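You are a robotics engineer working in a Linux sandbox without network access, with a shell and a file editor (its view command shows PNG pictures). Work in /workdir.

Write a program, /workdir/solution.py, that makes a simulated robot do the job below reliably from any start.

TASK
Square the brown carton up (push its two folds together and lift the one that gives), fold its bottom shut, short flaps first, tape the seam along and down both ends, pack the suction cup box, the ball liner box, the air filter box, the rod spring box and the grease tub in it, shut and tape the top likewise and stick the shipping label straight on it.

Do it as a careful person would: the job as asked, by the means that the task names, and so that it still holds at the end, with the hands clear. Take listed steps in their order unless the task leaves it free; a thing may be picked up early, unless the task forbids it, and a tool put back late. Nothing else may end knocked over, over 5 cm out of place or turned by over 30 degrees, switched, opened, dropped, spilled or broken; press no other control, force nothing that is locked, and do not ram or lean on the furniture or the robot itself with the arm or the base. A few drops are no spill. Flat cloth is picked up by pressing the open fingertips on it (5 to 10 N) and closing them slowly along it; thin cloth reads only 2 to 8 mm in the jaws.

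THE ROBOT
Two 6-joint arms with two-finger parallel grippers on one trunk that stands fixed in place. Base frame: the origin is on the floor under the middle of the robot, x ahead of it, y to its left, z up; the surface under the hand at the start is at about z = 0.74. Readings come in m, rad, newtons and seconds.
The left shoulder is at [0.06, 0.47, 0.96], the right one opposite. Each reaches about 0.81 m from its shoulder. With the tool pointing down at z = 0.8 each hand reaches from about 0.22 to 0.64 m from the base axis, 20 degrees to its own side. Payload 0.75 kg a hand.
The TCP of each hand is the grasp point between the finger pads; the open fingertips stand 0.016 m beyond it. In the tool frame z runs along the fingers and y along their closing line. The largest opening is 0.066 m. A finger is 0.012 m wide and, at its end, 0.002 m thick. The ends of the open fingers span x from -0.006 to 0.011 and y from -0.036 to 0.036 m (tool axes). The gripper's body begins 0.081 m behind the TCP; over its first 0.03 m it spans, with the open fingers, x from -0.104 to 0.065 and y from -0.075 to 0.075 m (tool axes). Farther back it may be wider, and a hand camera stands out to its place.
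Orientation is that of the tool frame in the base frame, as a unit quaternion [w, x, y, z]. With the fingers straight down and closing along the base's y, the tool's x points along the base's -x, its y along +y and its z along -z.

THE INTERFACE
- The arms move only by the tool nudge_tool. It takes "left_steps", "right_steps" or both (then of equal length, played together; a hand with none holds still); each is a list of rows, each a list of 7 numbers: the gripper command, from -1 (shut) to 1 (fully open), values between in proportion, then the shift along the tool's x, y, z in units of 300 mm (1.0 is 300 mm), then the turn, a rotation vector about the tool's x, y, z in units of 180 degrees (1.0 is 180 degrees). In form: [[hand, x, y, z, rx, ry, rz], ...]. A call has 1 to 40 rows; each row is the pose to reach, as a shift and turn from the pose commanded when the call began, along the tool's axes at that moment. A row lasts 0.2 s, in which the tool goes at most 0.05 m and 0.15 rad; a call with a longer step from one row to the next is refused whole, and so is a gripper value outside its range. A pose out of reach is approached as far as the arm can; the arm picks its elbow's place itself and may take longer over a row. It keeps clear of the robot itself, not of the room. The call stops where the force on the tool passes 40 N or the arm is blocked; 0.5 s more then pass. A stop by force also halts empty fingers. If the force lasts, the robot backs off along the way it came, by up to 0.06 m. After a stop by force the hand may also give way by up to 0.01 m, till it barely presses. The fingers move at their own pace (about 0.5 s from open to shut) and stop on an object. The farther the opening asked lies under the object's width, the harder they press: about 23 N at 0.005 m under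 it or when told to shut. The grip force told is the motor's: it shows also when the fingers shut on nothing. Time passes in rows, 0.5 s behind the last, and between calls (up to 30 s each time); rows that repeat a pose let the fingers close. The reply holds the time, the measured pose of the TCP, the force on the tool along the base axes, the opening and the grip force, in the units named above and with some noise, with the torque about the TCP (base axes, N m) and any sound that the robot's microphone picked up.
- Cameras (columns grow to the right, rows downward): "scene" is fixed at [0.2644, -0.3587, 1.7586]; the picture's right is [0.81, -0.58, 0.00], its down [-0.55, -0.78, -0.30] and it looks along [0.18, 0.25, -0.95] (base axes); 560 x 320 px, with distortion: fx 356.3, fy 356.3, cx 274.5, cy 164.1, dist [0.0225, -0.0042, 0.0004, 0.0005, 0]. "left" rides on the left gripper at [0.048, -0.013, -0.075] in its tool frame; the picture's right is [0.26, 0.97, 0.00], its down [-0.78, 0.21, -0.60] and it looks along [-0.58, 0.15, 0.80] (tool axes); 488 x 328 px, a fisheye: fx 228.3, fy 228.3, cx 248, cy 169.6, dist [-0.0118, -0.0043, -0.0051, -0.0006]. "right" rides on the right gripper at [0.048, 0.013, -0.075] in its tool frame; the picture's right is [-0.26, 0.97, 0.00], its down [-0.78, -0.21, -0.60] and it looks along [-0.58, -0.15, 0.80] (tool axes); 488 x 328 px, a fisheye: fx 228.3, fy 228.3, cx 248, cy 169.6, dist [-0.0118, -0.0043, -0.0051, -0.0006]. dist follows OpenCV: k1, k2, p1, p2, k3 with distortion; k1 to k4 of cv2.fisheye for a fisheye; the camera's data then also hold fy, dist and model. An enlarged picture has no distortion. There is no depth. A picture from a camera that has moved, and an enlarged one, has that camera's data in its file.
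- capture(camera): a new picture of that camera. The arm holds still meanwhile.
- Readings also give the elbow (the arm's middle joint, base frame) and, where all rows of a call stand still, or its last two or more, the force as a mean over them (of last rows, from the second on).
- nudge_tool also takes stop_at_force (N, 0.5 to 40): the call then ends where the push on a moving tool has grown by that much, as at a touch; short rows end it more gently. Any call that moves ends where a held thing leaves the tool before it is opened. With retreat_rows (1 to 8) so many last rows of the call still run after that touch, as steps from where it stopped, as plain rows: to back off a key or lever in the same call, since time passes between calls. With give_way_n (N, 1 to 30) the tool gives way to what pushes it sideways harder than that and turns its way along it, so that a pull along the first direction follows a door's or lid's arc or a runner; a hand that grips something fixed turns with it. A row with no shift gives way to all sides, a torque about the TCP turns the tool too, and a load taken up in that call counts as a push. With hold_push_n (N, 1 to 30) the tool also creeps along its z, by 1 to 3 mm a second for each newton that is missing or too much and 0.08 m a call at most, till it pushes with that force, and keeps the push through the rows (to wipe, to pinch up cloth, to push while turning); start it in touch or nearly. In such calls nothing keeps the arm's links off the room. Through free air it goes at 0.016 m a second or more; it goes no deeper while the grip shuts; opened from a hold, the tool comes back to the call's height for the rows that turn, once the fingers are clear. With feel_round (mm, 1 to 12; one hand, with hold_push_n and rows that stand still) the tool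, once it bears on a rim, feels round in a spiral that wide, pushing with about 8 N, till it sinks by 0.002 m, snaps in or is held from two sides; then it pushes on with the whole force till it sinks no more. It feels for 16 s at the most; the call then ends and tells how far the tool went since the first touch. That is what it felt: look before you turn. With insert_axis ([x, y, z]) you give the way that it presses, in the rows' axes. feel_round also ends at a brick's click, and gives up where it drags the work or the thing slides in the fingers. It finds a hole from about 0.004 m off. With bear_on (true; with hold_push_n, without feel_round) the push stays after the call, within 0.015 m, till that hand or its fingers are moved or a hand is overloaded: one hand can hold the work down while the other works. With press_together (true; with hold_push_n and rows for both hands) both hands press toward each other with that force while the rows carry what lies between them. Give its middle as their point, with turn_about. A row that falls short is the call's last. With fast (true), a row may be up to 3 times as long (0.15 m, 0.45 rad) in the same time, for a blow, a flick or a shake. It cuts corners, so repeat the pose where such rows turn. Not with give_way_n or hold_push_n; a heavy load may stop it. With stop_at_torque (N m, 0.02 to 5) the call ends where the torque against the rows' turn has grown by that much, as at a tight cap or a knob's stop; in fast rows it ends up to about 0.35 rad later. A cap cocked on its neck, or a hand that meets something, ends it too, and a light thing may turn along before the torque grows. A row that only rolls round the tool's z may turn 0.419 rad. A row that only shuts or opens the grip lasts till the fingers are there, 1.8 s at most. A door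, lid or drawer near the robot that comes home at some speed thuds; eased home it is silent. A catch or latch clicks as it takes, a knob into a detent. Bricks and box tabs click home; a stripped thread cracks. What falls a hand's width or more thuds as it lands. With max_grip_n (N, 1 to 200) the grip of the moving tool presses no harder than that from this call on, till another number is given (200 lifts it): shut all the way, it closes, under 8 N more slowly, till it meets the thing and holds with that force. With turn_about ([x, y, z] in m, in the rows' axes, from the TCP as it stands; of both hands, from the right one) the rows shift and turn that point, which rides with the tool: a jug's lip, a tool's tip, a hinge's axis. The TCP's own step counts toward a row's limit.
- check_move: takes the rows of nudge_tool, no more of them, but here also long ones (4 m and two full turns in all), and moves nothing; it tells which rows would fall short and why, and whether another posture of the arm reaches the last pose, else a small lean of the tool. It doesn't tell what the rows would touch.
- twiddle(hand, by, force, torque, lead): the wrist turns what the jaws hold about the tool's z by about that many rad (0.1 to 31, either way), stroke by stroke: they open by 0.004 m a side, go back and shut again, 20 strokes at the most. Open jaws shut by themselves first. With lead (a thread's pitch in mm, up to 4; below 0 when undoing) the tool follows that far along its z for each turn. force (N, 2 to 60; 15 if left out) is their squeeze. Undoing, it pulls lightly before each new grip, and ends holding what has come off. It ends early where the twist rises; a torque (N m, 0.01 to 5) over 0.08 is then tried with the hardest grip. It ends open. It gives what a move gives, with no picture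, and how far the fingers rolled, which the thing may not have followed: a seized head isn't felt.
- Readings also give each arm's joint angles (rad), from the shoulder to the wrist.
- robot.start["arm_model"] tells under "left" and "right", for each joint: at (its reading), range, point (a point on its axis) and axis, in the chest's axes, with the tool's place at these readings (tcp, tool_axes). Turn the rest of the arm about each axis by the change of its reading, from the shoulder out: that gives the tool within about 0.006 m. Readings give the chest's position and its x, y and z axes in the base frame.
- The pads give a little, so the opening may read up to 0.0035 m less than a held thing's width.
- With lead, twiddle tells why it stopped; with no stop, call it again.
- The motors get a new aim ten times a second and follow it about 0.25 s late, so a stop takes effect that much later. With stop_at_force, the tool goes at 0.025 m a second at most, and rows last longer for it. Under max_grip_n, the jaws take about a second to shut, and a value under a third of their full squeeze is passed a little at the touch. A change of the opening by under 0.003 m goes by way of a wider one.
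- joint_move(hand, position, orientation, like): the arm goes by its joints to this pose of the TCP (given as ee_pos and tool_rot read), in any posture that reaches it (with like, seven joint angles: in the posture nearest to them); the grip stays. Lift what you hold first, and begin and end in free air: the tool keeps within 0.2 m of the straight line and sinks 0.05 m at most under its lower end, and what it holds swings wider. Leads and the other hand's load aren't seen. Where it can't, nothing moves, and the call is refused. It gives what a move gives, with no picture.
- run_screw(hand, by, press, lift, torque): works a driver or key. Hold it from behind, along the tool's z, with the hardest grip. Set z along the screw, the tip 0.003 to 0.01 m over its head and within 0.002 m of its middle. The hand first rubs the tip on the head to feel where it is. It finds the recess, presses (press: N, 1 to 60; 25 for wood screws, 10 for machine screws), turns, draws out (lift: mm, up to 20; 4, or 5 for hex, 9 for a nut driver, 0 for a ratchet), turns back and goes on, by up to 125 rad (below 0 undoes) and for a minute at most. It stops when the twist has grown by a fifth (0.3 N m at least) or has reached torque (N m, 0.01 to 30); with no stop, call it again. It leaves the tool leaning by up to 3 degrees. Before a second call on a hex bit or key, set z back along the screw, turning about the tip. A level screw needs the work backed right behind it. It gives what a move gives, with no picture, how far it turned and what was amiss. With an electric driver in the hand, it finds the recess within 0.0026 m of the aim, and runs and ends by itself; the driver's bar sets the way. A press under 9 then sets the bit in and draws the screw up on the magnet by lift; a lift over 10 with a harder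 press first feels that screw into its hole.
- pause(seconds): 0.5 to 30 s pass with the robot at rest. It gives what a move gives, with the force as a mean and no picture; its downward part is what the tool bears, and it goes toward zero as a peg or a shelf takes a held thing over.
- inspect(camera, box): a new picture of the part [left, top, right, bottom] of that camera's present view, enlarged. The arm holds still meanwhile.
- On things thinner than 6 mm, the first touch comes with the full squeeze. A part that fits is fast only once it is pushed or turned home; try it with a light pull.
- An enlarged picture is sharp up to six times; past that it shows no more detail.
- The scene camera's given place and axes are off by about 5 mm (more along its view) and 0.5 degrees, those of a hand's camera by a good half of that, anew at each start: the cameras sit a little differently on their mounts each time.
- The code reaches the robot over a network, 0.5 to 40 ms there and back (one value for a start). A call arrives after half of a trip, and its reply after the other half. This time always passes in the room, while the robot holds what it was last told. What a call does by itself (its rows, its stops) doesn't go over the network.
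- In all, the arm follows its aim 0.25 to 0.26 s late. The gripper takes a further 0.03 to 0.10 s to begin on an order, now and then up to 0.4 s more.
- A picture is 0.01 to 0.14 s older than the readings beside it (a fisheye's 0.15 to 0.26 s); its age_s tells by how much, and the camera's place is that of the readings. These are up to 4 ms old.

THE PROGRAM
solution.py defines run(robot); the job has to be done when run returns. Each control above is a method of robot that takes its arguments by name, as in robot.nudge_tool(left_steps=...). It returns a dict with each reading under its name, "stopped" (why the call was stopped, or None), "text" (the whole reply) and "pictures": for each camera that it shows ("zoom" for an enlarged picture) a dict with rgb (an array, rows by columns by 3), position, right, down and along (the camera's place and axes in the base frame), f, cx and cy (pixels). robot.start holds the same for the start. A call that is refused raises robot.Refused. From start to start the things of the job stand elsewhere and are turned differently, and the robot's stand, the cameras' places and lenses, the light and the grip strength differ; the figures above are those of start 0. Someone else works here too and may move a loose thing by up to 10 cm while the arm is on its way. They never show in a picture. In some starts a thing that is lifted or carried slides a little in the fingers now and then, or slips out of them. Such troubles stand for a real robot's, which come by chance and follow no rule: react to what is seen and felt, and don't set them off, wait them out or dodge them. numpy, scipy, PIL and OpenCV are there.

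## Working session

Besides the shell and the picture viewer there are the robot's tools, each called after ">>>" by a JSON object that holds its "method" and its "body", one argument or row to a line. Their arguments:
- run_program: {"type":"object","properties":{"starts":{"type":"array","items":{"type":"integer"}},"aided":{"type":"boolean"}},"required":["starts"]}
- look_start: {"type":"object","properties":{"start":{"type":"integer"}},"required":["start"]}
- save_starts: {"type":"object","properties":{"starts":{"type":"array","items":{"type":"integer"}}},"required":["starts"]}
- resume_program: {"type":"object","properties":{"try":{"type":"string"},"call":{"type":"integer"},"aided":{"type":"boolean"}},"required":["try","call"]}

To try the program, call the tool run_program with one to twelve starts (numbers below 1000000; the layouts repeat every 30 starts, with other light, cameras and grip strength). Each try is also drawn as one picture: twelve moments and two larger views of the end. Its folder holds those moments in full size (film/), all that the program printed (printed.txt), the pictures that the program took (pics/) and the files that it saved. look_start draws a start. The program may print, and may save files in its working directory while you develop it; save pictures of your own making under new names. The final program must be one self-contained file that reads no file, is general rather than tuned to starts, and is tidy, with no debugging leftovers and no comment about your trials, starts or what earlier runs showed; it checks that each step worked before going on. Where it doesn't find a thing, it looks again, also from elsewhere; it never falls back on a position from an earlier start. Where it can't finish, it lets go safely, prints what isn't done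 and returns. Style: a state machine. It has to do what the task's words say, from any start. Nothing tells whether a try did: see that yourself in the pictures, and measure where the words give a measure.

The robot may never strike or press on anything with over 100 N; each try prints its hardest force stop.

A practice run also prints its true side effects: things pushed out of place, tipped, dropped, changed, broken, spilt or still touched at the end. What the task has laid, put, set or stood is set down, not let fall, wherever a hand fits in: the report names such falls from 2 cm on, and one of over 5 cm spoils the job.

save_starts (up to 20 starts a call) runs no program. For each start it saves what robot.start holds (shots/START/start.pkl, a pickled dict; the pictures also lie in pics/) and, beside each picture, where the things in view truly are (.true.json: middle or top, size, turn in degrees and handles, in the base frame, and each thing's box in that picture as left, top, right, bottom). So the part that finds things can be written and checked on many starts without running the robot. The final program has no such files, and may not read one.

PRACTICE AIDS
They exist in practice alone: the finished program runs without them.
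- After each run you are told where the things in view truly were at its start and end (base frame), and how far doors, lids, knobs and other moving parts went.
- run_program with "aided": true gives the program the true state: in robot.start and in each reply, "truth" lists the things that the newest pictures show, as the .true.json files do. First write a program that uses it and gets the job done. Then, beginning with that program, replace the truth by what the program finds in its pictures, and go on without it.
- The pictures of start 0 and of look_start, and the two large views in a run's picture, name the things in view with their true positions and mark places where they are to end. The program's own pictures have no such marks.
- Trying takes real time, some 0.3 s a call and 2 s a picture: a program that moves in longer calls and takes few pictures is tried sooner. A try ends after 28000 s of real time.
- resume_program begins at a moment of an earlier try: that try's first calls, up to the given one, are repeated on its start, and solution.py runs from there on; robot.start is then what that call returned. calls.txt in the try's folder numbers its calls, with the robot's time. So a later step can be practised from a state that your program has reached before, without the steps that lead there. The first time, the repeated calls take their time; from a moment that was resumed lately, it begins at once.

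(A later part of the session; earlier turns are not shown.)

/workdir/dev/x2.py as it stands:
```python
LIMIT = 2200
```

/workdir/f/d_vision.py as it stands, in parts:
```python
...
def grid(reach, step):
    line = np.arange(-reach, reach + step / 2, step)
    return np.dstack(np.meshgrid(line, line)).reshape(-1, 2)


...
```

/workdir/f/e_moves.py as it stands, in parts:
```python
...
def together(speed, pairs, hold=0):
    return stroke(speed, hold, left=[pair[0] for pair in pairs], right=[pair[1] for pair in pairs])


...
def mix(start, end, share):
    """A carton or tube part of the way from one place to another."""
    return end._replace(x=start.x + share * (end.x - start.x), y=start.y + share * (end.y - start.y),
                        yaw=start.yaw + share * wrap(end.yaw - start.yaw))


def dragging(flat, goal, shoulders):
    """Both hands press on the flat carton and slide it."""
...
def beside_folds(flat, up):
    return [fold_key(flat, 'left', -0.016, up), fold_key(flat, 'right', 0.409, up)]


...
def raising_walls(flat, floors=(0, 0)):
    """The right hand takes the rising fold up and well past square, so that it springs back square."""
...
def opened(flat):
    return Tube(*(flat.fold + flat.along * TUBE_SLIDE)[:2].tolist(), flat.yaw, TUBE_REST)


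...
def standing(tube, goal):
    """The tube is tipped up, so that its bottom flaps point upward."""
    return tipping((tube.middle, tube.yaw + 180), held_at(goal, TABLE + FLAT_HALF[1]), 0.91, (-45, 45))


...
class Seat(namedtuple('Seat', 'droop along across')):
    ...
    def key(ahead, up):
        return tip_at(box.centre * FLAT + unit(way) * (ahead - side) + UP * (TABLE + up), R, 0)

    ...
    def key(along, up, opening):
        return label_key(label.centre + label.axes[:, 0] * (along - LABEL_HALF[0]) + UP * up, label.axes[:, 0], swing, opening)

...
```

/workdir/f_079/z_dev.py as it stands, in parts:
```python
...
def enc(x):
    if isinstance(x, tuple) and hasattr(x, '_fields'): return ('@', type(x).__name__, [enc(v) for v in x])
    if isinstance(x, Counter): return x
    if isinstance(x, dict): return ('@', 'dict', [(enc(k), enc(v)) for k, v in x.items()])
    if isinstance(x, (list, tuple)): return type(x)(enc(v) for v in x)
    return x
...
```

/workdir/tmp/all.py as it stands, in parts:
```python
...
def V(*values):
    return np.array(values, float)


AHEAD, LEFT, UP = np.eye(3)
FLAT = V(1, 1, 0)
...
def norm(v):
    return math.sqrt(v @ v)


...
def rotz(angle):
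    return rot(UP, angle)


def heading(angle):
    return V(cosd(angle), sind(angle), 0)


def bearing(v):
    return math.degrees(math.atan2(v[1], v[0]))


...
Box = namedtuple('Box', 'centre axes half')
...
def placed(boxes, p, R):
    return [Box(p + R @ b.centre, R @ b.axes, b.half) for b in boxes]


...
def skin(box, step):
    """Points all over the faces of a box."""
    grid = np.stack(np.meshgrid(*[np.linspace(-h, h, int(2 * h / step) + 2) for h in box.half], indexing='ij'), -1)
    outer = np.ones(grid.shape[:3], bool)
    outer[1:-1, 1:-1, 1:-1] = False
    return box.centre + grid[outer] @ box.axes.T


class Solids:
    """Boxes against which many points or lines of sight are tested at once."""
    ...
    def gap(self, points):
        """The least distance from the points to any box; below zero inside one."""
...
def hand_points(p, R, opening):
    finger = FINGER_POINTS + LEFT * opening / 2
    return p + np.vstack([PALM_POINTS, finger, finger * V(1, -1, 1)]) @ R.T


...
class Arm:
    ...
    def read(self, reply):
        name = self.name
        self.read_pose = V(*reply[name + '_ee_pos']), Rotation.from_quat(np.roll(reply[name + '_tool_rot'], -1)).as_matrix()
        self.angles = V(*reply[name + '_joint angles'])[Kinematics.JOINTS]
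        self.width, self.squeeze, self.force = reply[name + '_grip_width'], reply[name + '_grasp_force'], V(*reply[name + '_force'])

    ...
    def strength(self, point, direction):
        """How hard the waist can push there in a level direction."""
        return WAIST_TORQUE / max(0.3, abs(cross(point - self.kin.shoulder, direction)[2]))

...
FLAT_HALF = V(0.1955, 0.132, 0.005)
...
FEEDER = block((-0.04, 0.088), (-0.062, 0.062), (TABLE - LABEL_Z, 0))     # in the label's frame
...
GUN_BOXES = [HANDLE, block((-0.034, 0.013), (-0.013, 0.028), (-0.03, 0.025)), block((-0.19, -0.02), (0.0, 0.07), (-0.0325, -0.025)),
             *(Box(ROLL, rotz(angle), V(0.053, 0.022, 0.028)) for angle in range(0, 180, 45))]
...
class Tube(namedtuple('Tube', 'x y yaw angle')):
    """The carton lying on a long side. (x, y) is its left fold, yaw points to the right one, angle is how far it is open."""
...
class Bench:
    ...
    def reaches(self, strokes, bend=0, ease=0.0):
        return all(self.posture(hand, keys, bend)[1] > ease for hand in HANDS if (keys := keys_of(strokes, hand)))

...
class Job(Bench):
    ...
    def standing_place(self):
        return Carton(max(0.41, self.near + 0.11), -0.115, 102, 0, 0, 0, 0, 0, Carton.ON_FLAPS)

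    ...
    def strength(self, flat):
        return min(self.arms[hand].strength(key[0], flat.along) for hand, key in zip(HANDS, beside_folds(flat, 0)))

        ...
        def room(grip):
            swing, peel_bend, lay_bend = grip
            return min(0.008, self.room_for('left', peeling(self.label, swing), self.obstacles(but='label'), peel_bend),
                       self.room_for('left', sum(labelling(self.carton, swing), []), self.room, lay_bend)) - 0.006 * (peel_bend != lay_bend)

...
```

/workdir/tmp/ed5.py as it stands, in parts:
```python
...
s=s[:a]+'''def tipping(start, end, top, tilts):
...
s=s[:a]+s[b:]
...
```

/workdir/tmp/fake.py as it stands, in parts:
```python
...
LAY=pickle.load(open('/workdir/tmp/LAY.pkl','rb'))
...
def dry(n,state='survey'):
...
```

```bash
cd /workdir/tmp; cat > o8.py <<'EOF'
from fake import *
import collections
L=LAY[24]; print({k:(np.round(v,3).tolist() if k in('flat','label','near','left') else None) for k,v in L.items()}, np.round(L['gun'][0],3), bearing(L['gun'][1][:,0]), {k:np.round(v,2).tolist() for k,v in L['goods'].items()})
for b in L['room']: print(np.round(b[0],2),np.round(b[2],2))
class D2(Dry):
    def place_to_open(s,later):
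        flat=s.tube; gun, feeder = placed(GUN_BOXES, *s.gun), placed([FEEDER], *s.label[:2]) + [s.label]
        fixed = Solids(s.room[2:] + feeder + gun)
        def slab(tube, margin): return Box(tube.middle, rotz(tube.yaw), FLAT_HALF + V(margin, margin, 0.03))
        def rim(tube): return skin(slab(tube, 0)._replace(half=FLAT_HALF * FLAT), 0.04) + UP * 0.004
        def elbow_room(tube):
            left, right = (hand_points(*key[:3]) for key in beside_folds(tube, 0))
            return min(Solids(feeder).gap(left) - 0.014, Solids(gun).gap(right))
        print('flat',flat,flat.middle,'strength',s.strength(flat),'elbow',elbow_room(flat),'rim',fixed.gap(rim(flat)))
        C=collections.Counter(); room=min(0.006,fixed.gap(rim(flat))); ex=[]
        for (dx, dy), turn in itertools.product(grid(0.21, 0.03), range(-45, 46, 10)):
            yaw=flat.yaw+turn
            goal = Tube(*(flat.middle + V(dx, dy, 0) - heading(yaw) * norm((flat.middle - flat.fold) * FLAT))[:2].tolist(), yaw, flat.angle)
            if not(-105 < yaw < -60 and min(goal.x, (goal.fold + goal.along * 0.4)[0]) > s.near + 0.07): C['range']+=1; continue
            if elbow_room(goal)<0.012: C['elbow']+=1; continue
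            if min(fixed.gap(rim(mix(flat, goal, share))) for share in (0.5, 1)) < room - 1e-6: C['rim']+=1; continue
            st=s.strength(goal)
            tube=opened(goal)
            r=[s.reaches(w) for w in ([together(0, [beside_folds(goal, 0)])] + raising_walls(goal), standing(tube, s.standing_place()),dragging(flat, goal, s.arms.shoulders))]
            C[(st>15,*r)]+=1
            if all(r[:2]): ex.append((round(dx,2),round(dy,2),turn,round(st),r[2]))
        print(C); print(ex[:60]); sys.exit()
import fake; fake.Dry=D2; dry(24)
EOF
timeout 200 python3 o8.py; grep -n "^def dragging" -A22 ../f/e_moves.py; grep -n "^def beside_folds" -B14 -A5 ../f/e_moves.py
```

```text
{'flat': [0.344, -0.229, -55.0, 2.0], 'gun': None, 'near': 0.285, 'left': 0.09, 'room': None, 'goods': None, 'label': [0.636, -0.057, 20.0]} [ 0.733 -0.747  0.772] 5.249999999999999 {'suction cup box': [0.43, -0.0, 66.0], 'ball liner box': [0.33, -0.07, 147.0], 'air filter box': [0.53, -0.11, 209.0], 'rod spring box': [0.62, -0.22, 252.0], 'grease tub': [0.52, 0.02, -35.0]}
[-0.11  0.    0.42] [0.3  0.6  0.42]
[ 0.74 -0.38  0.37] [0.46 0.47 0.37]
[0.74 0.56 0.4 ] [0.46 0.44 0.4 ]
[ 0.35 -0.98  1.  ] [0.85 0.13 1.  ]
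[ 0.93 -0.39  0.84] [0.2  0.26 0.04]
--- 24 flat Tube(x=np.float64(0.34404018715810775), y=np.float64(-0.22875784720453538), yaw=-55.0, angle=2) [ 0.459 -0.392  0.745] strength 25.057295862233914 elbow 0.01819085790472644 rim 0.06769049789008136
Counter({'range': 1650, 'elbow': 371, 'rim': 99, (np.True_, False, False, False): 97, (np.True_, True, True, False): 21, (np.True_, False, True, False): 8, (np.True_, True, False, False): 4})
[(np.float64(-0.09), np.float64(0.15), -35, 30, False), (np.float64(-0.06), np.float64(0.15), -35, 27, False), (np.float64(-0.06), np.float64(0.15), -25, 25, False), (np.float64(-0.09), np.float64(0.18), -35, 30, False), (np.float64(-0.06), np.float64(0.18), -35, 27, False), (np.float64(-0.06), np.float64(0.18), -25, 25, False), (np.float64(-0.03), np.float64(0.18), -35, 25, False), (np.float64(-0.03), np.float64(0.18), -25, 23, False), (np.float64(-0.03), np.float64(0.18), -15, 21, False), (np.float64(0.0), np.float64(0.18), -25, 21, False), (np.float64(0.0), np.float64(0.18), -15, 20, False), (np.float64(-0.09), np.float64(0.21), -35, 30, False), (np.float64(-0.06), np.float64(0.21), -45, 21, False), (np.float64(-0.06), np.float64(0.21), -35, 27, False), (np.float64(-0.06), np.float64(0.21), -25, 24, False), (np.float64(-0.03), np.float64(0.21), -35, 25, False), (np.float64(-0.03), np.float64(0.21), -25, 23, False), (np.float64(-0.03), np.float64(0.21), -15, 21, False), (np.float64(0.0), np.float64(0.21), -25, 21, False), (np.float64(0.0), np.float64(0.21), -15, 20, False), (np.float64(0.03), np.float64(0.21), -15, 19, False)]
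57:def dragging(flat, goal, shoulders):
58-    """Both hands press on the flat carton and slide it."""
59-    def both(share, up, press=0, pull=0):
60-        tube, keys = mix(flat, goal, share), []
61-        for along, shoulder in zip((0.03, 0.3), shoulders):
62-            aside = 0.085 * (norm((shoulder - flat.fold - flat.along * along) * FLAT) > 0.68) * np.sign(cross(flat.along, shoulder - flat.fold)[2])
63-            start, end, now = (place.fold + rotz(place.yaw) @ V(along, aside, 0) for place in (flat, goal, tube))
64-            toward = (shoulder - start) * FLAT
65-            R = leaning(toward, np.interp(norm(toward), (0.5, 0.72), (5, 45)), toward)
66-            keys.append((*tip_at(now + UP * (0.009 + up), R, 0), pull * (end - start) / max(norm(end - start), 0.015) - press * UP))
67-        return keys
68-
69-    return [together(0.1, [both(0, 0.08), both(0, 0.015)]), together(0.03, [both(0, -0.001), both(0, -0.001, 7)], 1),
70-            together(0.06, [both(share, -0.001, 7, 4) for share in np.linspace(0.25, 1, 4)], 2),
71-            together(0.02, [both(1, 0), both(1, 0.008)]), together(0.1, [both(1, 0.08)])]
72-
73-
74-def fold_key(flat, hand, along, up, lean=None, push=0, press=0, tip=TIP):
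75-    """An open hand beside a fold of the flat carton, pushing toward the other fold and pressing down."""
76-    toward = flat.along * (1 if hand == 'right' else -1)
77-    if lean is None:
78-        lean = 8 if hand == 'right' else 27
79-    return (*tip_at(flat.fold + flat.along * along + UP * up, leaning(toward, lean, toward), OPEN, tip), -push * toward - press * UP)
68-
69-    return [together(0.1, [both(0, 0.08), both(0, 0.015)]), together(0.03, [both(0, -0.001), both(0, -0.001, 7)], 1),
70-            together(0.06, [both(share, -0.001, 7, 4) for share in np.linspace(0.25, 1, 4)], 2),
71-            together(0.02, [both(1, 0), both(1, 0.008)]), together(0.1, [both(1, 0.08)])]
72-
73-
74-def fold_key(flat, hand, along, up, lean=None, push=0, press=0, tip=TIP):
75-    """An open hand beside a fold of the flat carton, pushing toward the other fold and pressing down."""
76-    toward = flat.along * (1 if hand == 'right' else -1)
77-    if lean is None:
78-        lean = 8 if hand == 'right' else 27
79-    return (*tip_at(flat.fold + flat.along * along + UP * up, leaning(toward, lean, toward), OPEN, tip), -push * toward - press * UP)
80-
81-
82:def beside_folds(flat, up):
83-    return [fold_key(flat, 'left', -0.016, up), fold_key(flat, 'right', 0.409, up)]
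84-
85-
86-def squeezing(flat, floors, push, lift):
87-    """The left hand stops its fold on the table while the right one pushes the other in and lifts it."""
```

View /workdir/shots/24/pics/000_scene.png

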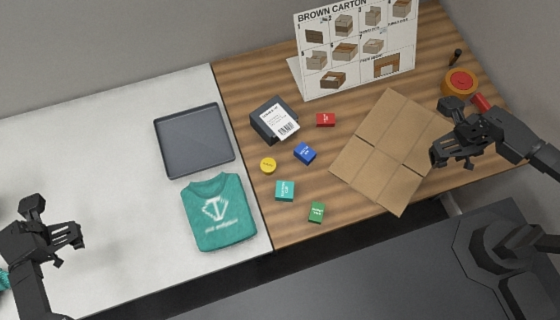

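```bash
cd /workdir; sed -n '1,66p;100,163p' f/z_dev.py | cut -c1-220
```

```text
# ---------------------------------------------------------------- development only
import pickle, os, sys, glob, builtins, time, base64, zlib, traceback
np.set_printoptions(precision=3, suppress=True, linewidth=200)
CK = None
STOP = None
LIMIT = 2400
class Rec:
    def __init__(s, robot):
        s._r = robot; s.start = robot.start; s.Refused = robot.Refused; s.n = 0; s.last = robot.start; s.truth = {}; s.now = {}; s.said = {}
        s.f = open('log.pkl', 'wb'); pickle.dump(('start', {}, robot.start), s.f); s.f.flush()
    def changes(s):
        out = []
        c, yaw, _ = true_carton(s.now); w = s.now.get('brown carton'); items = {}
        if c is not None: items['C'] = (V(*c, yaw), V(.002, .002, .003, 1.5))
        elif w: items['W'] = (V(*w['centre'], w['yaw'], w['tilt']), V(.002, .002, .003, 1.5, 3))
        for n, t in s.now.items():
            if n.startswith('brown carton ') and 'now' in t:
                k = n.split()[2][0] + n.split()[3][0]
                if k not in ('rw', 'bw'): items[k] = (V(t['now']), 2)
            elif not n.startswith('brown') and 'centre' in t and 'tilt' in t:
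                items[n.split()[-2 if 'gun' not in n else -1][:4].upper()] = (V(*t['centre'], t['yaw'] * ('tub' not in n), t['tilt']), V(.004, .004, .004, 5, 5))
        for k, (v, tol) in items.items():
            if k not in s.said or len(s.said[k]) != len(v) or (np.abs(v - s.said[k]) > tol).any():
                s.said[k] = v; out.append(k + (f'{v[0]:.0f}' if len(v) == 1 else mm(v[:3]) + '/'.join(f'{a:.0f}' for a in v[3:])))
        return '>> ' + ' '.join(sorted(out)) if out else ''
    def __getattr__(s, name):
        def call(**k):
            r = getattr(s._r, name)(**k)
            s.n += 1
            if 'clock' in r: s.last = r
            if name in ('inspect', 'capture'): s.truth = {t['name']: t for t in r.get('truth') or []}
            s.now = {t['name']: t for t in r.get('truth') or []}
            keep = dict(r)
            if name not in ('inspect', 'capture'): keep.pop('pictures', None)
            pickle.dump((name, k, keep), s.f); s.f.flush()
            return r
        return call
def quiet(limit=2100):
    import threading
    sys.stdout = open('out.txt', 'w', buffering=1)
    def bark(): print('WATCHDOG'); os._exit(1)
    t = threading.Timer(limit, bark); t.daemon = True; t.start()
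def enc(x):
    if isinstance(x, tuple) and hasattr(x, '_fields'): return ('@', type(x).__name__, [enc(v) for v in x])
    if isinstance(x, Counter): return x
    if isinstance(x, dict): return ('@', 'dict', [(enc(k), enc(v)) for k, v in x.items()])
    if isinstance(x, (list, tuple)): return type(x)(enc(v) for v in x)
    return x
def dec(x):
    if isinstance(x, tuple) and len(x) == 3 and isinstance(x[0], str) and x[0] == '@':
        if x[1] == 'dict': return {dec(k): dec(v) for k, v in x[2]}
        if x[1] == 'Good': return [g for g in GOODS if g.name == x[2][0]][0]
        return globals()[x[1]](*[dec(v) for v in x[2]])
    if isinstance(x, (list, tuple)): return type(x)(dec(v) for v in x)
    return x
def mm(v): return '(' + ' '.join(f'{1000 * a:.0f}' for a in v) + ')'
def true_carton(T):
    th = {n[13:]: t for n, t in T.items() if n.startswith('brown carton ')}
    flaps = ' '.join(f"{n.split()[0][0]}{n.split()[1][0]}{t['now']:.0f}" for n, t in th.items() if 'now' in t)
    c = yaw = None
    if 'inside' in th: c, yaw = V(*th['inside']['top']), th['inside']['yaw'] % 180
    for end in ('top', 'bottom'):
        for a, b, d in (('front', 'back', 90), ('left', 'right', 0)):
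            if c is None and f'{a} {end} flap' in th and f'{b} {end} flap' in th:
    def save(s, state):
        ck = dict(first=s.first, n=s.arms.robot.n, state=state, job=enc({k: v for k, v in s.__dict__.items() if k not in ('arms', 'view', 'shots', 'first')}),
                  **{h: enc({k: v for k, v in s.arms[h].__dict__.items() if k != 'kin'}) for h in HANDS})
        open(f'ck_{s.arms.robot.n}.bin', 'wb').write(zlib.compress(pickle.dumps(ck)))
    def seek(s, name, *a, **k):
        t0 = time.process_time(); n0 = s.arms.robot.n
        f = super().seek(name, *a, **k); T = s.arms.robot.truth; say = ''
        if name == 'carton':
            c, yaw, flaps = true_carton(T)
            say = f'{mm(f[:2])} yaw {f.yaw:.0f} skew {f.skew:.0f} flaps {np.round(f[4:8])}' + (f' ERR {mm(f.centre[:2] - c[:2])} {wrap(f.yaw - yaw, 180):.1f}' if c is not None else '') + ' true ' + flaps
        elif name in ('flat carton', 'opened carton'):
            c, yaw, flaps = true_carton(T); w = T.get('brown carton'); say = f'{mm(f[:2])} yaw {f.yaw:.1f} angle {f.angle:.0f}'
            if w: say += f" ERR {mm((f.fold + f.along * (CARD / 2 + HALF_LENGTH) - w['centre'])[:2])} {wrap(f.yaw - w['yaw'], 180):.1f}"
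            elif c is not None: say += f' ERR~ {wrap(f.yaw - yaw, 180):.1f}'
            say += ' true ' + flaps
        elif name == 'tape gun':
            t = T.get('red tape gun'); roll = f[0] + f[1] @ ROLL; say = f'{mm(roll)} yaw {bearing(f[1][:, 0]):.1f}'
            if t: say += f" ERR {mm((roll - t['centre'] - rotz(t['yaw']) @ V(0.0345, 0.0077, 0))[:2])} {wrap(bearing(f[1][:, 0]) - t['yaw'], 180):.1f} tilt {t['tilt']}"
        else:
            t = T.get('shipping label' if name == 'label' else name); say = f'{mm(f.centre)} yaw {bearing(f.axes[:, 0]):.0f}'
            if t: say += f" ERR {mm(f.centre - t['centre'])} {wrap(bearing(f.axes[:, 0]) - t['yaw'], 90):.0f} tilt {t['tilt']}"
        print(f'  {s.arms.robot.n} SEE {name} {say} q {QUAL[-1] if QUAL else 0:.2f} cpu {time.process_time() - t0:.1f}'); QUAL.clear()
        return f
    def find_goods(s):
        super().find_goods(); T = s.arms.robot.truth
        print(f'  {s.arms.robot.n} SEE goods', ' '.join(f"{g.tint}{mm(b.centre[:2])}" + (f"E{mm((b.centre - T[g.name]['centre'])[:2])}" if g.name in T else '') for g, b in s.goods.items()))
    def learn(s, *a):
        m = super().learn(*a)
        print(f'  LEARN {m * 1000:.2f} cam', np.degrees(rvec(s.camera[0])).round(2), mm(s.camera[1]), *[np.degrees(s.arms[h].offsets).round(1) for h in HANDS]); return m
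    def correction(s, name, place, shift):
        print(f'  {s.arms.robot.n} HAND', name, shift is not None and mm(shift[:2])); return super().correction(name, place, shift)
    def put_gun_back(s):
        print('  ROLL', ''.join(w[0] for w in s.arms.heard)); s.arms.heard.clear(); super().put_gun_back()
    def taping_way(s, *a):
        w = super().taping_way(*a); print('  WAY', w); return w
    def shift(s, good, hand, grasp, goal):
        print('  SHIFT', good.name, hand, grasp, mm(goal.centre)); super().shift(good, hand, grasp, goal)
    def measure_seat(s):
        super().measure_seat(); print('  SEAT', s.seat, s.arms.robot.truth.get('red tape gun'))
QUAL = []
def tape_contrast(v): print('  TAPE', (100 * v).round().astype(int)); return v
_refine = refine
def refine(*a, **k):
    r = _refine(*a, **k); QUAL.append(float(r[1])); QUAL.sort(); return r
def staged(name, f):
    def g(s):
        r = s.arms.robot
        print(f'== {r.n} {name} t={r.last.get("clock", 0):.0f} cpu={time.process_time():.0f}'); s.save(name)
        if STOP and STOP(s, name): return 'done'
        return f(s)
    return g
def run(robot):
    cv2.setNumThreads(1); quiet(LIMIT)
    for nm in [n for n, f in vars(Job).items() if n in STATES]: setattr(Dev, nm, staged(nm, getattr(Dev, nm)))
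    ck = CK and pickle.loads(zlib.decompress(base64.b64decode(CK)))
    try:
        job = Dev(Rec(robot), ck)
        job.run(*([START or ck['state']] if ck else []))
        print(f'== {job.arms.robot.n} end t={job.arms.robot.last.get("clock", 0):.0f} cpu={time.process_time():.0f}')
        job.arms.robot.inspect(camera='scene', box=[0, 0, *job.view.size.astype(int).tolist()])
        print('TRUE', true_carton(job.arms.robot.truth))
    except Exception: traceback.print_exc(file=sys.stdout)
START = None
STATES = 'survey show_fingers touch_table make_room slide_flat square_up stand_up fold_short fold_left fold_right hold_flaps take_gun seat_gun tape check_tape bring_round lay_on_side set_upright spread pack gather take_l
```

```bash
cd /workdir; python3 - <<'EOF'
s=open('f/z_dev.py').read()
s=s.replace("    if isinstance(x, (list, tuple)): return type(x)(enc(v) for v in x)\n","    if isinstance(x, (list, tuple)): return type(x)(enc(v) for v in x)\n    if isinstance(x, set): return set()\n")
open('f/z_dev.py','w').write(s)
EOF
echo "LIMIT = 2300" > dev/x2.py; dev/b.sh dev/x2.py; rm -rf f_080; cp -r f f_080
```

```text
built
```

>>> {"method": "run_program", "body": {
  "starts": [32,55,37,64,60,61,71,76,81,83,86,89],
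  "aided": true
}}

```text
start 32: the program crashed; ended at 1307 s after 776 calls; force stops 0; side effects: kit label is still touched; picture: runs/080_start32/film.png
truly, at the start (base frame, m): suction cup box middle [0.408, 0.062, 0.76], turned -113.0 degrees; brown carton inside top [0.43, -0.107, 0.823], turned -87.0 degrees; ball liner box middle [0.414, 0.227, 0.755], turned -175.0 degrees; air filter box middle [0.531, 0.077, 0.76], turned -78.0 degrees; rod spring box middle [0.555, 0.253, 0.754], turned 98.0 degrees; grease tub middle [0.532, 0.178, 0.759], turned 101.0 degrees; shipping label middle [0.69, 0.14, 0.815], turned -90.0 degrees; brown carton left bottom flap middle [0.386, -0.074, 0.748], turned to 0.0 degrees (shut 90.0, open 0.0); brown carton front bottom flap middle [0.384, -0.109, 0.742], turned to 0.0 degrees (shut 90.0, open 0.0); brown carton left wall middle [0.473, -0.069, 0.748], turned to 2.0 degrees (shut 90.0, open 0.0); brown carton back bottom flap middle [0.392, -0.269, 0.751], turned to 0.0 degrees (shut 90.0, open 0.0); brown carton back wall middle [0.483, -0.264, 0.751], turned to 178.0 degrees (shut 90.0, open 0.0); brown carton left top flap middle [0.56, -0.065, 0.748], turned to 0.0 degrees (shut 90.0, open 0.0); brown carton front top flap middle [0.566, -0.1, 0.742], turned to 0.0 degrees (shut 90.0, open 0.0); folded teal t-shirt middle [0.486, 0.41, 0.791], turned -90.0 degrees; folded teal t-shirt middle [0.487, 0.405, 0.771], turned -89.0 degrees
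truly, at the end (base frame, m): brown carton middle [0.479, -0.076, 0.792], turned -35.0 degrees; shipping label middle [0.464, -0.118, 0.855], turned -125.0 degrees; brown carton front top flap middle [0.456, -0.109, 0.843], turned to 90.2 degrees (shut 90.0, open 0.0); brown carton left top flap middle [0.373, -0.1, 0.839], turned to 89.9 degrees (shut 90.0, open 0.0); brown carton back top flap middle [0.413, -0.179, 0.843], turned to 89.7 degrees (shut 90.0, open 0.0); brown carton left wall middle [0.339, -0.077, 0.792], turned to 88.2 degrees (shut 90.0, open 0.0); brown carton right top flap middle [0.496, -0.189, 0.839], turned to 89.9 degrees (shut 90.0, open 0.0); brown carton right wall middle [0.53, -0.211, 0.792], turned to 88.2 degrees (shut 90.0, open 0.0); brown carton back wall middle [0.39, -0.213, 0.792], turned to 91.8 degrees (shut 90.0, open 0.0); red tape gun middle [0.579, -0.51, 0.769], turned 15.0 degrees; carton leaflet middle [0.889, -0.195, 0.873], turned -90.0 degrees; label feeder middle [0.716, 0.14, 0.777], turned -90.0 degrees
truly, parts that move: brown carton left bottom flap turns from 90 (shut) to 0 (open) degrees: 0 at the start, 0 to 126.2 on the way, 89.7 at the end; brown carton front bottom flap turns from 90 (shut) to 0 (open) degrees: 0 at the start, -0.4 to 90.3 on the way, 90 at the end; brown carton left wall turns from 90 (shut) to 0 (open) degrees: 2 at the start, 2 to 135 on the way, 88.2 at the end; brown carton back bottom flap turns from 90 (shut) to 0 (open) degrees: 0 at the start, -0.4 to 90.3 on the way, 90 at the end; brown carton back wall turns from 90 (shut) to 0 (open) degrees: 178 at the start, 45 to 178 on the way, 91.8 at the end; brown carton left top flap turns from 90 (shut) to 0 (open) degrees: 0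 at the start, 0 to 125.9 on the way, 89.9 at the end; brown carton front top flap turns from 90 (shut) to 0 (open) degrees: 0 at the start, -113.5 to 90.3 on the way, 90.2 at the end; brown carton back top flap turns from 90 (shut) to 0 (open) degrees: 0 at the start, -131.6 to 90.3 on the way, 89.7 at the end

start 55: the program ran to its end; ended at 1192 s after 735 calls; force stops 0; side effects: none; picture: runs/080_start55/film.png
truly, at the start (base frame, m): brown carton middle [0.46, -0.145, 0.742], turned -90.0 degrees; suction cup box middle [0.42, 0.119, 0.76], turned -165.0 degrees; brown carton inside top [0.415, -0.145, 0.823], turned -90.0 degrees; ball liner box middle [0.522, 0.117, 0.755], turned -140.0 degrees; air filter box middle [0.349, 0.008, 0.76], turned -51.0 degrees; rod spring box middle [0.31, 0.157, 0.754], turned -117.0 degrees; grease tub middle [0.556, 0.006, 0.759], turned 157.0 degrees; shipping label middle [0.64, 0.09, 0.815], turned -90.0 degrees; brown carton back bottom flap middle [0.369, -0.305, 0.751], turned to 0.0 degrees (shut 90.0, open 0.0); brown carton back wall middle [0.46, -0.305, 0.751], turned to 178.0 degrees (shut 90.0, open 0.0); brown carton front bottom flap middle [0.369, -0.145, 0.742], turned to 0.0 degrees (shut 90.0, open 0.0); brown carton left bottom flap middle [0.373, -0.11, 0.748], turned to 0.0 degrees (shut 90.0, open 0.0); brown carton left wall middle [0.46, -0.11, 0.748], turned to 2.0 degrees (shut 90.0, open 0.0); brown carton back top flap middle [0.551, -0.305, 0.751], turned to 0.0 degrees (shut 90.0, open 0.0); brown carton front top flap middle [0.551, -0.145, 0.742], turned to 0.0 degrees (shut 90.0, open 0.0); folded teal t-shirt middle [0.436, 0.36, 0.791], turned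 -90.0 degrees
truly, at the end (base frame, m): brown carton middle [0.476, -0.071, 0.792], turned -31.0 degrees; shipping label middle [0.463, -0.112, 0.845], turned -120.0 degrees; folded teal t-shirt middle [0.436, 0.36, 0.791], turned -90.0 degrees; folded teal t-shirt middle [0.437, 0.355, 0.771], turned -89.0 degrees; folded teal t-shirt middle [0.435, 0.362, 0.75], turned -91.0 degrees; red tape gun middle [0.498, -0.536, 0.769], turned 12.0 degrees; brown carton back top flap middle [0.417, -0.18, 0.843], turned to 89.6 degrees (shut 90.0, open 0.0); brown carton back wall middle [0.397, -0.215, 0.792], turned to 91.7 degrees (shut 90.0, open 0.0); brown carton right top flap middle [0.501, -0.183, 0.839], turned to 90.0 degrees (shut 90.0, open 0.0); brown carton left top flap middle [0.371, -0.103, 0.839], turned to 90.0 degrees (shut 90.0, open 0.0); brown carton right wall middle [0.537, -0.203, 0.792], turned to 88.3 degrees (shut 90.0, open 0.0); brown carton front top flap middle [0.455, -0.106, 0.843], turned to 90.3 degrees (shut 90.0, open 0.0)
truly, parts that move: brown carton back bottom flap turns from 90 (shut) to 0 (open) degrees: 0 at the start, 0 to 90.3 on the way, 90 at the end; brown carton back wall turns from 90 (shut) to 0 (open) degrees: 178 at the start, 45 to 178 on the way, 91.7 at the end; brown carton front bottom flap turns from 90 (shut) to 0 (open) degrees: 0 at the start, -0.4 to 90.3 on the way, 90 at the end; brown carton left bottom flap turns from 90 (shut) to 0 (open) degrees: 0 at the start, 0 to 126.3 on the way, 89.7 at the end; brown carton left wall turns from 90 (shut) to 0 (open) degrees: 2 at the start, 2 to 135 on the way, 88.3 at the end; brown carton back top flap turns from 90 (shut) to 0 (open) degrees: 0 at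 the start, -130.2 to 90.3 on the way, 89.6 at the end; brown carton front top flap turns from 90 (shut) to 0 (open) degrees: 0 at the start, -116.1 to 90.3 on the way, 90.3 at the end; brown carton left top flap turns from 90 (shut) to 0 (open) degrees: 0 at the start, -0.2 to 125.8 on the way, 90 at the end

start 37: the program crashed; ended at 1333 s after 790 calls; force stops 0; side effects: kit carton back top is still touched; kit carton front top is still touched; picture: runs/080_start37/film.png
truly, at the start (base frame, m): brown carton middle [0.408, -0.094, 0.742], turned -92.0 degrees; suction cup box middle [0.505, 0.197, 0.76], turned -147.0 degrees; brown carton inside top [0.363, -0.093, 0.823], turned -92.0 degrees; ball liner box middle [0.339, 0.103, 0.755], turned -165.0 degrees; air filter box middle [0.552, 0.057, 0.76], turned -50.0 degrees; rod spring box middle [0.412, 0.207, 0.754], turned -143.0 degrees; grease tub middle [0.42, 0.067, 0.759], turned 85.0 degrees; shipping label middle [0.621, 0.199, 0.815], turned -95.0 degrees; brown carton left wall middle [0.409, -0.059, 0.748], turned to 2.0 degrees (shut 90.0, open 0.0); brown carton back wall middle [0.401, -0.254, 0.751], turned to 178.0 degrees (shut 90.0, open 0.0); brown carton front bottom flap middle [0.316, -0.091, 0.742], turned to 0.0 degrees (shut 90.0, open 0.0); brown carton left bottom flap middle [0.322, -0.056, 0.748], turned to 0.0 degrees (shut 90.0, open 0.0); brown carton back bottom flap middle [0.31, -0.25, 0.751], turned to 0.0 degrees (shut 90.0, open 0.0); brown carton front top flap middle [0.499, -0.098, 0.742], turned to 0.0 degrees (shut 90.0, open 0.0); brown carton left top flap middle [0.497, -0.063, 0.748], turned to 0.0 degrees (shut 90.0,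 open 0.0); brown carton back top flap middle [0.492, -0.258, 0.751], turned to 0.0 degrees (shut 90.0, open 0.0)
truly, at the end (base frame, m): brown carton middle [0.484, -0.07, 0.793], turned -34.0 degrees; suction cup box middle [0.494, -0.182, 0.768], turned 146.0 degrees; grease tub middle [0.461, -0.118, 0.762], turned -131.0 degrees; shipping label middle [0.621, 0.199, 0.815], turned -95.0 degrees; brown carton front top flap middle [0.461, -0.103, 0.846], turned to 85.7 degrees (shut 90.0, open 0.0); brown carton right top flap middle [0.502, -0.184, 0.84], turned to 89.8 degrees (shut 90.0, open 0.0); brown carton back top flap middle [0.42, -0.175, 0.844], turned to 90.1 degrees (shut 90.0, open 0.0); brown carton left top flap middle [0.378, -0.095, 0.84], turned to 89.8 degrees (shut 90.0, open 0.0); brown carton right wall middle [0.537, -0.206, 0.793], turned to 87.6 degrees (shut 90.0, open 0.0); brown carton back wall middle [0.397, -0.209, 0.793], turned to 92.4 degrees (shut 90.0, open 0.0); brown carton right bottom flap middle [0.502, -0.184, 0.746], turned to 89.7 degrees (shut 90.0, open 0.0); brown carton front bottom flap middle [0.461, -0.104, 0.742], turned to 89.6 degrees (shut 90.0, open 0.0); brown carton left wall middle [0.344, -0.074, 0.793], turned to 87.6 degrees (shut 90.0, open 0.0); red tape gun middle [0.485, -0.473, 0.769], turned 21.0 degrees; label feeder middle [0.646, 0.197, 0.777], turned -95.0 degrees; carton leaflet middle [0.815, -0.229, 0.873], turned -84.0 degrees
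truly, parts that move: brown carton left wall turns from 90 (shut) to 0 (open) degrees: 2 at the start, 2 to 135 on the way, 87.6 at the end; brown carton back wall turns from 90 (shut) to 0 (open) degrees: 178 at the start, 45 to 178 on the way, 92.4 at the end; brown carton front bottom flap turns from 90 (shut) to 0 (open) degrees: 0 at the start, -1.4 to 90.3 on the way, 89.6 at the end; brown carton left bottom flap turns from 90 (shut) to 0 (open) degrees: 0 at the start, 0 to 127.1 on the way, 89.7 at the end; brown carton back bottom flap turns from 90 (shut) to 0 (open) degrees: 0 at the start, -1.2 to 90.3 on the way, 89.8 at the end; brown carton front top flap turns from 90 (shut) to 0 (open) degrees: 0 at the start, -112.2 to 90.3 on the way, 85.7 at the end; brown carton left top flap turns from 90 (shut) to 0 (open) degrees: 0 at the start, 0 to 125.7 on the way, 89.8 at the end; brown carton back top flap turns from 90 (shut) to 0 (open) degrees: 0 at the start, -133.3 to 90.1 on the way, 90.1 at the end

start 64: the program ran to its end; ended at 1266 s after 775 calls; force stops 0; side effects: none; picture: runs/080_start64/film.png
truly, at the start (base frame, m): brown carton middle [0.336, -0.176, 0.742], turned -73.0 degrees; suction cup box middle [0.325, 0.041, 0.76], turned 144.0 degrees; brown carton inside top [0.293, -0.189, 0.823], turned -73.0 degrees; ball liner box middle [0.482, 0.117, 0.755], turned 24.0 degrees; air filter box middle [0.399, 0.142, 0.76], turned -30.0 degrees; rod spring box middle [0.435, 0.017, 0.754], turned 35.0 degrees; grease tub middle [0.625, -0.077, 0.759], turned 128.0 degrees; shipping label middle [0.61, 0.141, 0.815], turned -98.0 degrees; brown carton back wall middle [0.382, -0.329, 0.751],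 turned to 178.0 degrees (shut 90.0, open 0.0); brown carton back top flap middle [0.47, -0.303, 0.751], turned to 0.0 degrees (shut 90.0, open 0.0); brown carton back bottom flap middle [0.295, -0.356, 0.751], turned to 0.0 degrees (shut 90.0, open 0.0); brown carton front top flap middle [0.424, -0.15, 0.742], turned to 0.0 degrees (shut 90.0, open 0.0); brown carton left wall middle [0.326, -0.143, 0.748], turned to 2.0 degrees (shut 90.0, open 0.0); red tape gun middle [0.422, -0.515, 0.769], turned 19.0 degrees; brown carton front bottom flap middle [0.249, -0.203, 0.742], turned to 0.0 degrees (shut 90.0, open 0.0); brown carton left top flap middle [0.41, -0.118, 0.748], turned to 0.0 degrees (shut 90.0, open 0.0)
truly, at the end (base frame, m): brown carton middle [0.484, -0.068, 0.792], turned -33.0 degrees; shipping label middle [0.469, -0.11, 0.845], turned -123.0 degrees; folded teal t-shirt middle [0.386, 0.36, 0.791], turned -90.0 degrees; folded teal t-shirt middle [0.387, 0.355, 0.771], turned -89.0 degrees; folded teal t-shirt middle [0.385, 0.362, 0.75], turned -91.0 degrees; red tape gun middle [0.441, -0.514, 0.769], turned 19.0 degrees; brown carton back top flap middle [0.423, -0.175, 0.843], turned to 89.8 degrees (shut 90.0, open 0.0); brown carton back wall middle [0.401, -0.209, 0.792], turned to 92.4 degrees (shut 90.0, open 0.0); brown carton right top flap middle [0.506, -0.181, 0.839], turned to 90.0 degrees (shut 90.0, open 0.0); grey cloth tray middle [0.645, 0.37, 0.752], turned -90.0 degrees; brown carton right wall middle [0.541, -0.202, 0.792], turned to 87.6 degrees (shut 90.0, open 0.0); brown carton left top flap middle [0.38, -0.096, 0.839], turned to 90.0 degrees (shut 90.0, open 0.0); brown carton front top flap middle [0.462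, -0.102, 0.843], turned to 90.3 degrees (shut 90.0, open 0.0)
truly, parts that move: brown carton back wall turns from 90 (shut) to 0 (open) degrees: 178 at the start, 45 to 178 on the way, 92.4 at the end; brown carton back top flap turns from 90 (shut) to 0 (open) degrees: 0 at the start, -135 to 90.3 on the way, 89.8 at the end; brown carton back bottom flap turns from 90 (shut) to 0 (open) degrees: 0 at the start, -1 to 90.3 on the way, 90 at the end; brown carton front top flap turns from 90 (shut) to 0 (open) degrees: 0 at the start, -115.2 to 90.3 on the way, 90.3 at the end; brown carton left wall turns from 90 (shut) to 0 (open) degrees: 2 at the start, 2 to 135 on the way, 87.6 at the end; brown carton front bottom flap turns from 90 (shut) to 0 (open) degrees: 0 at the start, -1.3 to 90.3 on the way, 90 at the end; brown carton left top flap turns from 90 (shut) to 0 (open) degrees: 0 at the start, -0.1 to 126 on the way, 90 at the end; brown carton left bottom flap turns from 90 (shut) to 0 (open) degrees: 0 at the start, 0 to 126.4 on the way, 89.7 at the end

start 60: the program ran to its end; ended at 1162 s after 724 calls; force stops 0; side effects: none; picture: runs/080_start60/film.png
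truly, at the start (base frame, m): brown carton middle [0.368, -0.184, 0.742], turned -77.0 degrees; suction cup box middle [0.286, 0.066, 0.76], turned 102.0 degrees; brown carton inside top [0.325, -0.194, 0.823], turned -77.0 degrees; ball liner box middle [0.487, 0.132, 0.755], turned -11.0 degrees; air filter box middle [0.465, 0.041, 0.76], turned 176.0 degrees; rod spring box middle [0.396, 0.134, 0.754], turned -55.0 degrees; grease tub middle [0.308, 0.17, 0.759], turned 70.0 degrees; shipping label middle [0.617, 0.084, 0.815], turned -76.0 degrees; brown carton left wall middle [0.36, -0.15, 0.748], turned to 2.0 degrees (shut 90.0, open 0.0); brown carton left bottom flap middle [0.275, -0.169, 0.748], turned to 0.0 degrees (shut 90.0, open 0.0); brown carton front bottom flap middle [0.279, -0.204, 0.742], turned to 0.0 degrees (shut 90.0, open 0.0); brown carton left top flap middle [0.446, -0.131, 0.748], turned to 0.0 degrees (shut 90.0, open 0.0); brown carton front top flap middle [0.457, -0.164, 0.742], turned to 0.0 degrees (shut 90.0, open 0.0); brown carton back wall middle [0.403, -0.34, 0.751], turned to 178.0 degrees (shut 90.0, open 0.0); brown carton back bottom flap middle [0.314, -0.36, 0.751], turned to 0.0 degrees (shut 90.0, open 0.0); brown carton back top flap middle [0.492, -0.32, 0.751], turned to 0.0 degrees (shut 90.0, open 0.0)
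truly, at the end (base frame, m): brown carton middle [0.487, -0.066, 0.792], turned -32.0 degrees; shipping label middle [0.477, -0.108, 0.845], turned -122.0 degrees; folded teal t-shirt middle [0.386, 0.36, 0.791], turned -90.0 degrees; folded teal t-shirt middle [0.387, 0.355, 0.771], turned -89.0 degrees; red tape gun middle [0.499, -0.525, 0.769], turned 31.0 degrees; brown carton back top flap middle [0.427, -0.173, 0.843], turned to 89.9 degrees (shut 90.0, open 0.0); brown carton back wall middle [0.405, -0.208, 0.792], turned to 92.4 degrees (shut 90.0, open 0.0); brown carton right top flap middle [0.51, -0.178, 0.839], turned to 90.0 degrees (shut 90.0, open 0.0); brown carton left top flap middle [0.382, -0.095, 0.839], turned to 90.0 degrees (shut 90.0, open 0.0); brown carton right wall middle [0.545, -0.199, 0.792], turned to 87.6 degrees (shut 90.0, open 0.0); grey cloth tray middle [0.645, 0.37, 0.752], turned -90.0 degrees; brown carton front top flap middle [0.465, -0.1, 0.843], turned to 90.3 degrees (shut 90.0, open 0.0)
truly, parts that move: brown carton left wall turns from 90 (shut) to 0 (open) degrees: 2 at the start, 2 to 135 on the way, 87.6 at the end; brown carton left bottom flap turns from 90 (shut) to 0 (open) degrees: 0 at the start, 0 to 126.5 on the way, 89.7 at the end; brown carton front bottom flap turns from 90 (shut) to 0 (open) degrees: 0 at the start, -1.5 to 90.3 on the way, 90 at the end; brown carton left top flap turns from 90 (shut) to 0 (open) degrees: 0 at the start, 0 to 126 on the way, 90 at the end; brown carton front top flap turns from 90 (shut) to 0 (open) degrees: 0 at the start, -113 to 90.3 on the way, 90.3 at the end; brown carton back wall turns from 90 (shut) to 0 (open) degrees: 178 at the start, 45 to 178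 on the way, 92.4 at the end; brown carton back bottom flap turns from 90 (shut) to 0 (open) degrees: 0 at the start, -1.5 to 90.3 on the way, 90 at the end; brown carton back top flap turns from 90 (shut) to 0 (open) degrees: 0 at the start, -133.4 to 90.3 on the way, 89.9 at the end

start 61: the program ran to its end; ended at 1213 s after 736 calls; force stops 0; side effects: none; picture: runs/080_start61/film.png
truly, at the start (base frame, m): brown carton middle [0.326, -0.138, 0.742], turned -73.0 degrees; suction cup box middle [0.342, 0.079, 0.76], turned -104.0 degrees; brown carton inside top [0.283, -0.151, 0.823], turned -73.0 degrees; ball liner box middle [0.371, 0.169, 0.755], turned 50.0 degrees; air filter box middle [0.447, 0.057, 0.76], turned 29.0 degrees; rod spring box middle [0.538, 0.034, 0.754], turned -8.0 degrees; grease tub middle [0.512, 0.147, 0.759], turned 83.0 degrees; shipping label middle [0.642, 0.089, 0.815], turned -65.0 degrees; brown carton front top flap middle [0.413, -0.111, 0.742], turned to 0.0 degrees (shut 90.0, open 0.0); brown carton left top flap middle [0.399, -0.079, 0.748], turned to 0.0 degrees (shut 90.0, open 0.0); brown carton left wall middle [0.316, -0.104, 0.748], turned to 2.0 degrees (shut 90.0, open 0.0); brown carton back top flap middle [0.459, -0.264, 0.751], turned to 0.0 degrees (shut 90.0, open 0.0); brown carton back wall middle [0.372, -0.291, 0.751], turned to 178.0 degrees (shut 90.0, open 0.0); brown carton front bottom flap middle [0.238, -0.164, 0.742], turned to 0.0 degrees (shut 90.0, open 0.0); brown carton left bottom flap middle [0.232, -0.129, 0.748], turned to 0.0 degrees (shut 90.0, open 0.0); brown carton back bottom flap middle [0.284, -0.317, 0.751], turned to 0.0 degrees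 (shut 90.0, open 0.0)
truly, at the end (base frame, m): brown carton middle [0.484, -0.065, 0.792], turned -32.0 degrees; shipping label middle [0.474, -0.107, 0.845], turned -120.0 degrees; folded teal t-shirt middle [0.386, 0.36, 0.791], turned -90.0 degrees; folded teal t-shirt middle [0.387, 0.355, 0.771], turned -89.0 degrees; folded teal t-shirt middle [0.385, 0.362, 0.75], turned -91.0 degrees; brown carton back top flap middle [0.424, -0.173, 0.843], turned to 90.0 degrees (shut 90.0, open 0.0); brown carton back wall middle [0.402, -0.207, 0.792], turned to 92.4 degrees (shut 90.0, open 0.0); red tape gun middle [0.535, -0.524, 0.769], turned 2.0 degrees; brown carton right top flap middle [0.507, -0.178, 0.839], turned to 90.0 degrees (shut 90.0, open 0.0); brown carton left top flap middle [0.379, -0.094, 0.839], turned to 90.0 degrees (shut 90.0, open 0.0); brown carton right wall middle [0.542, -0.198, 0.792], turned to 87.6 degrees (shut 90.0, open 0.0); grey cloth tray middle [0.645, 0.37, 0.752], turned -90.0 degrees; brown carton front top flap middle [0.462, -0.1, 0.843], turned to 90.3 degrees (shut 90.0, open 0.0)
truly, parts that move: brown carton front top flap turns from 90 (shut) to 0 (open) degrees: 0 at the start, -114.9 to 90.3 on the way, 90.3 at the end; brown carton left top flap turns from 90 (shut) to 0 (open) degrees: 0 at the start, 0 to 125.7 on the way, 90 at the end; brown carton left wall turns from 90 (shut) to 0 (open) degrees: 2 at the start, 2 to 135 on the way, 87.6 at the end; brown carton back top flap turns from 90 (shut) to 0 (open) degrees: 0 at the start, -131 to 90.3 on the way, 90 at the end; brown carton back wall turns from 90 (shut) to 0 (open) degrees: 178 at the start, 45 to 178 on the way, 92.4 at the end; brown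 carton front bottom flap turns from 90 (shut) to 0 (open) degrees: 0 at the start, -1.5 to 90.3 on the way, 90 at the end; brown carton left bottom flap turns from 90 (shut) to 0 (open) degrees: 0 at the start, -0.1 to 126.5 on the way, 89.7 at the end; brown carton back bottom flap turns from 90 (shut) to 0 (open) degrees: 0 at the start, -1.5 to 90.3 on the way, 90 at the end

start 71: the program ran to its end; ended at 1176 s after 707 calls; force stops 0; side effects: none; picture: runs/080_start71/film.png
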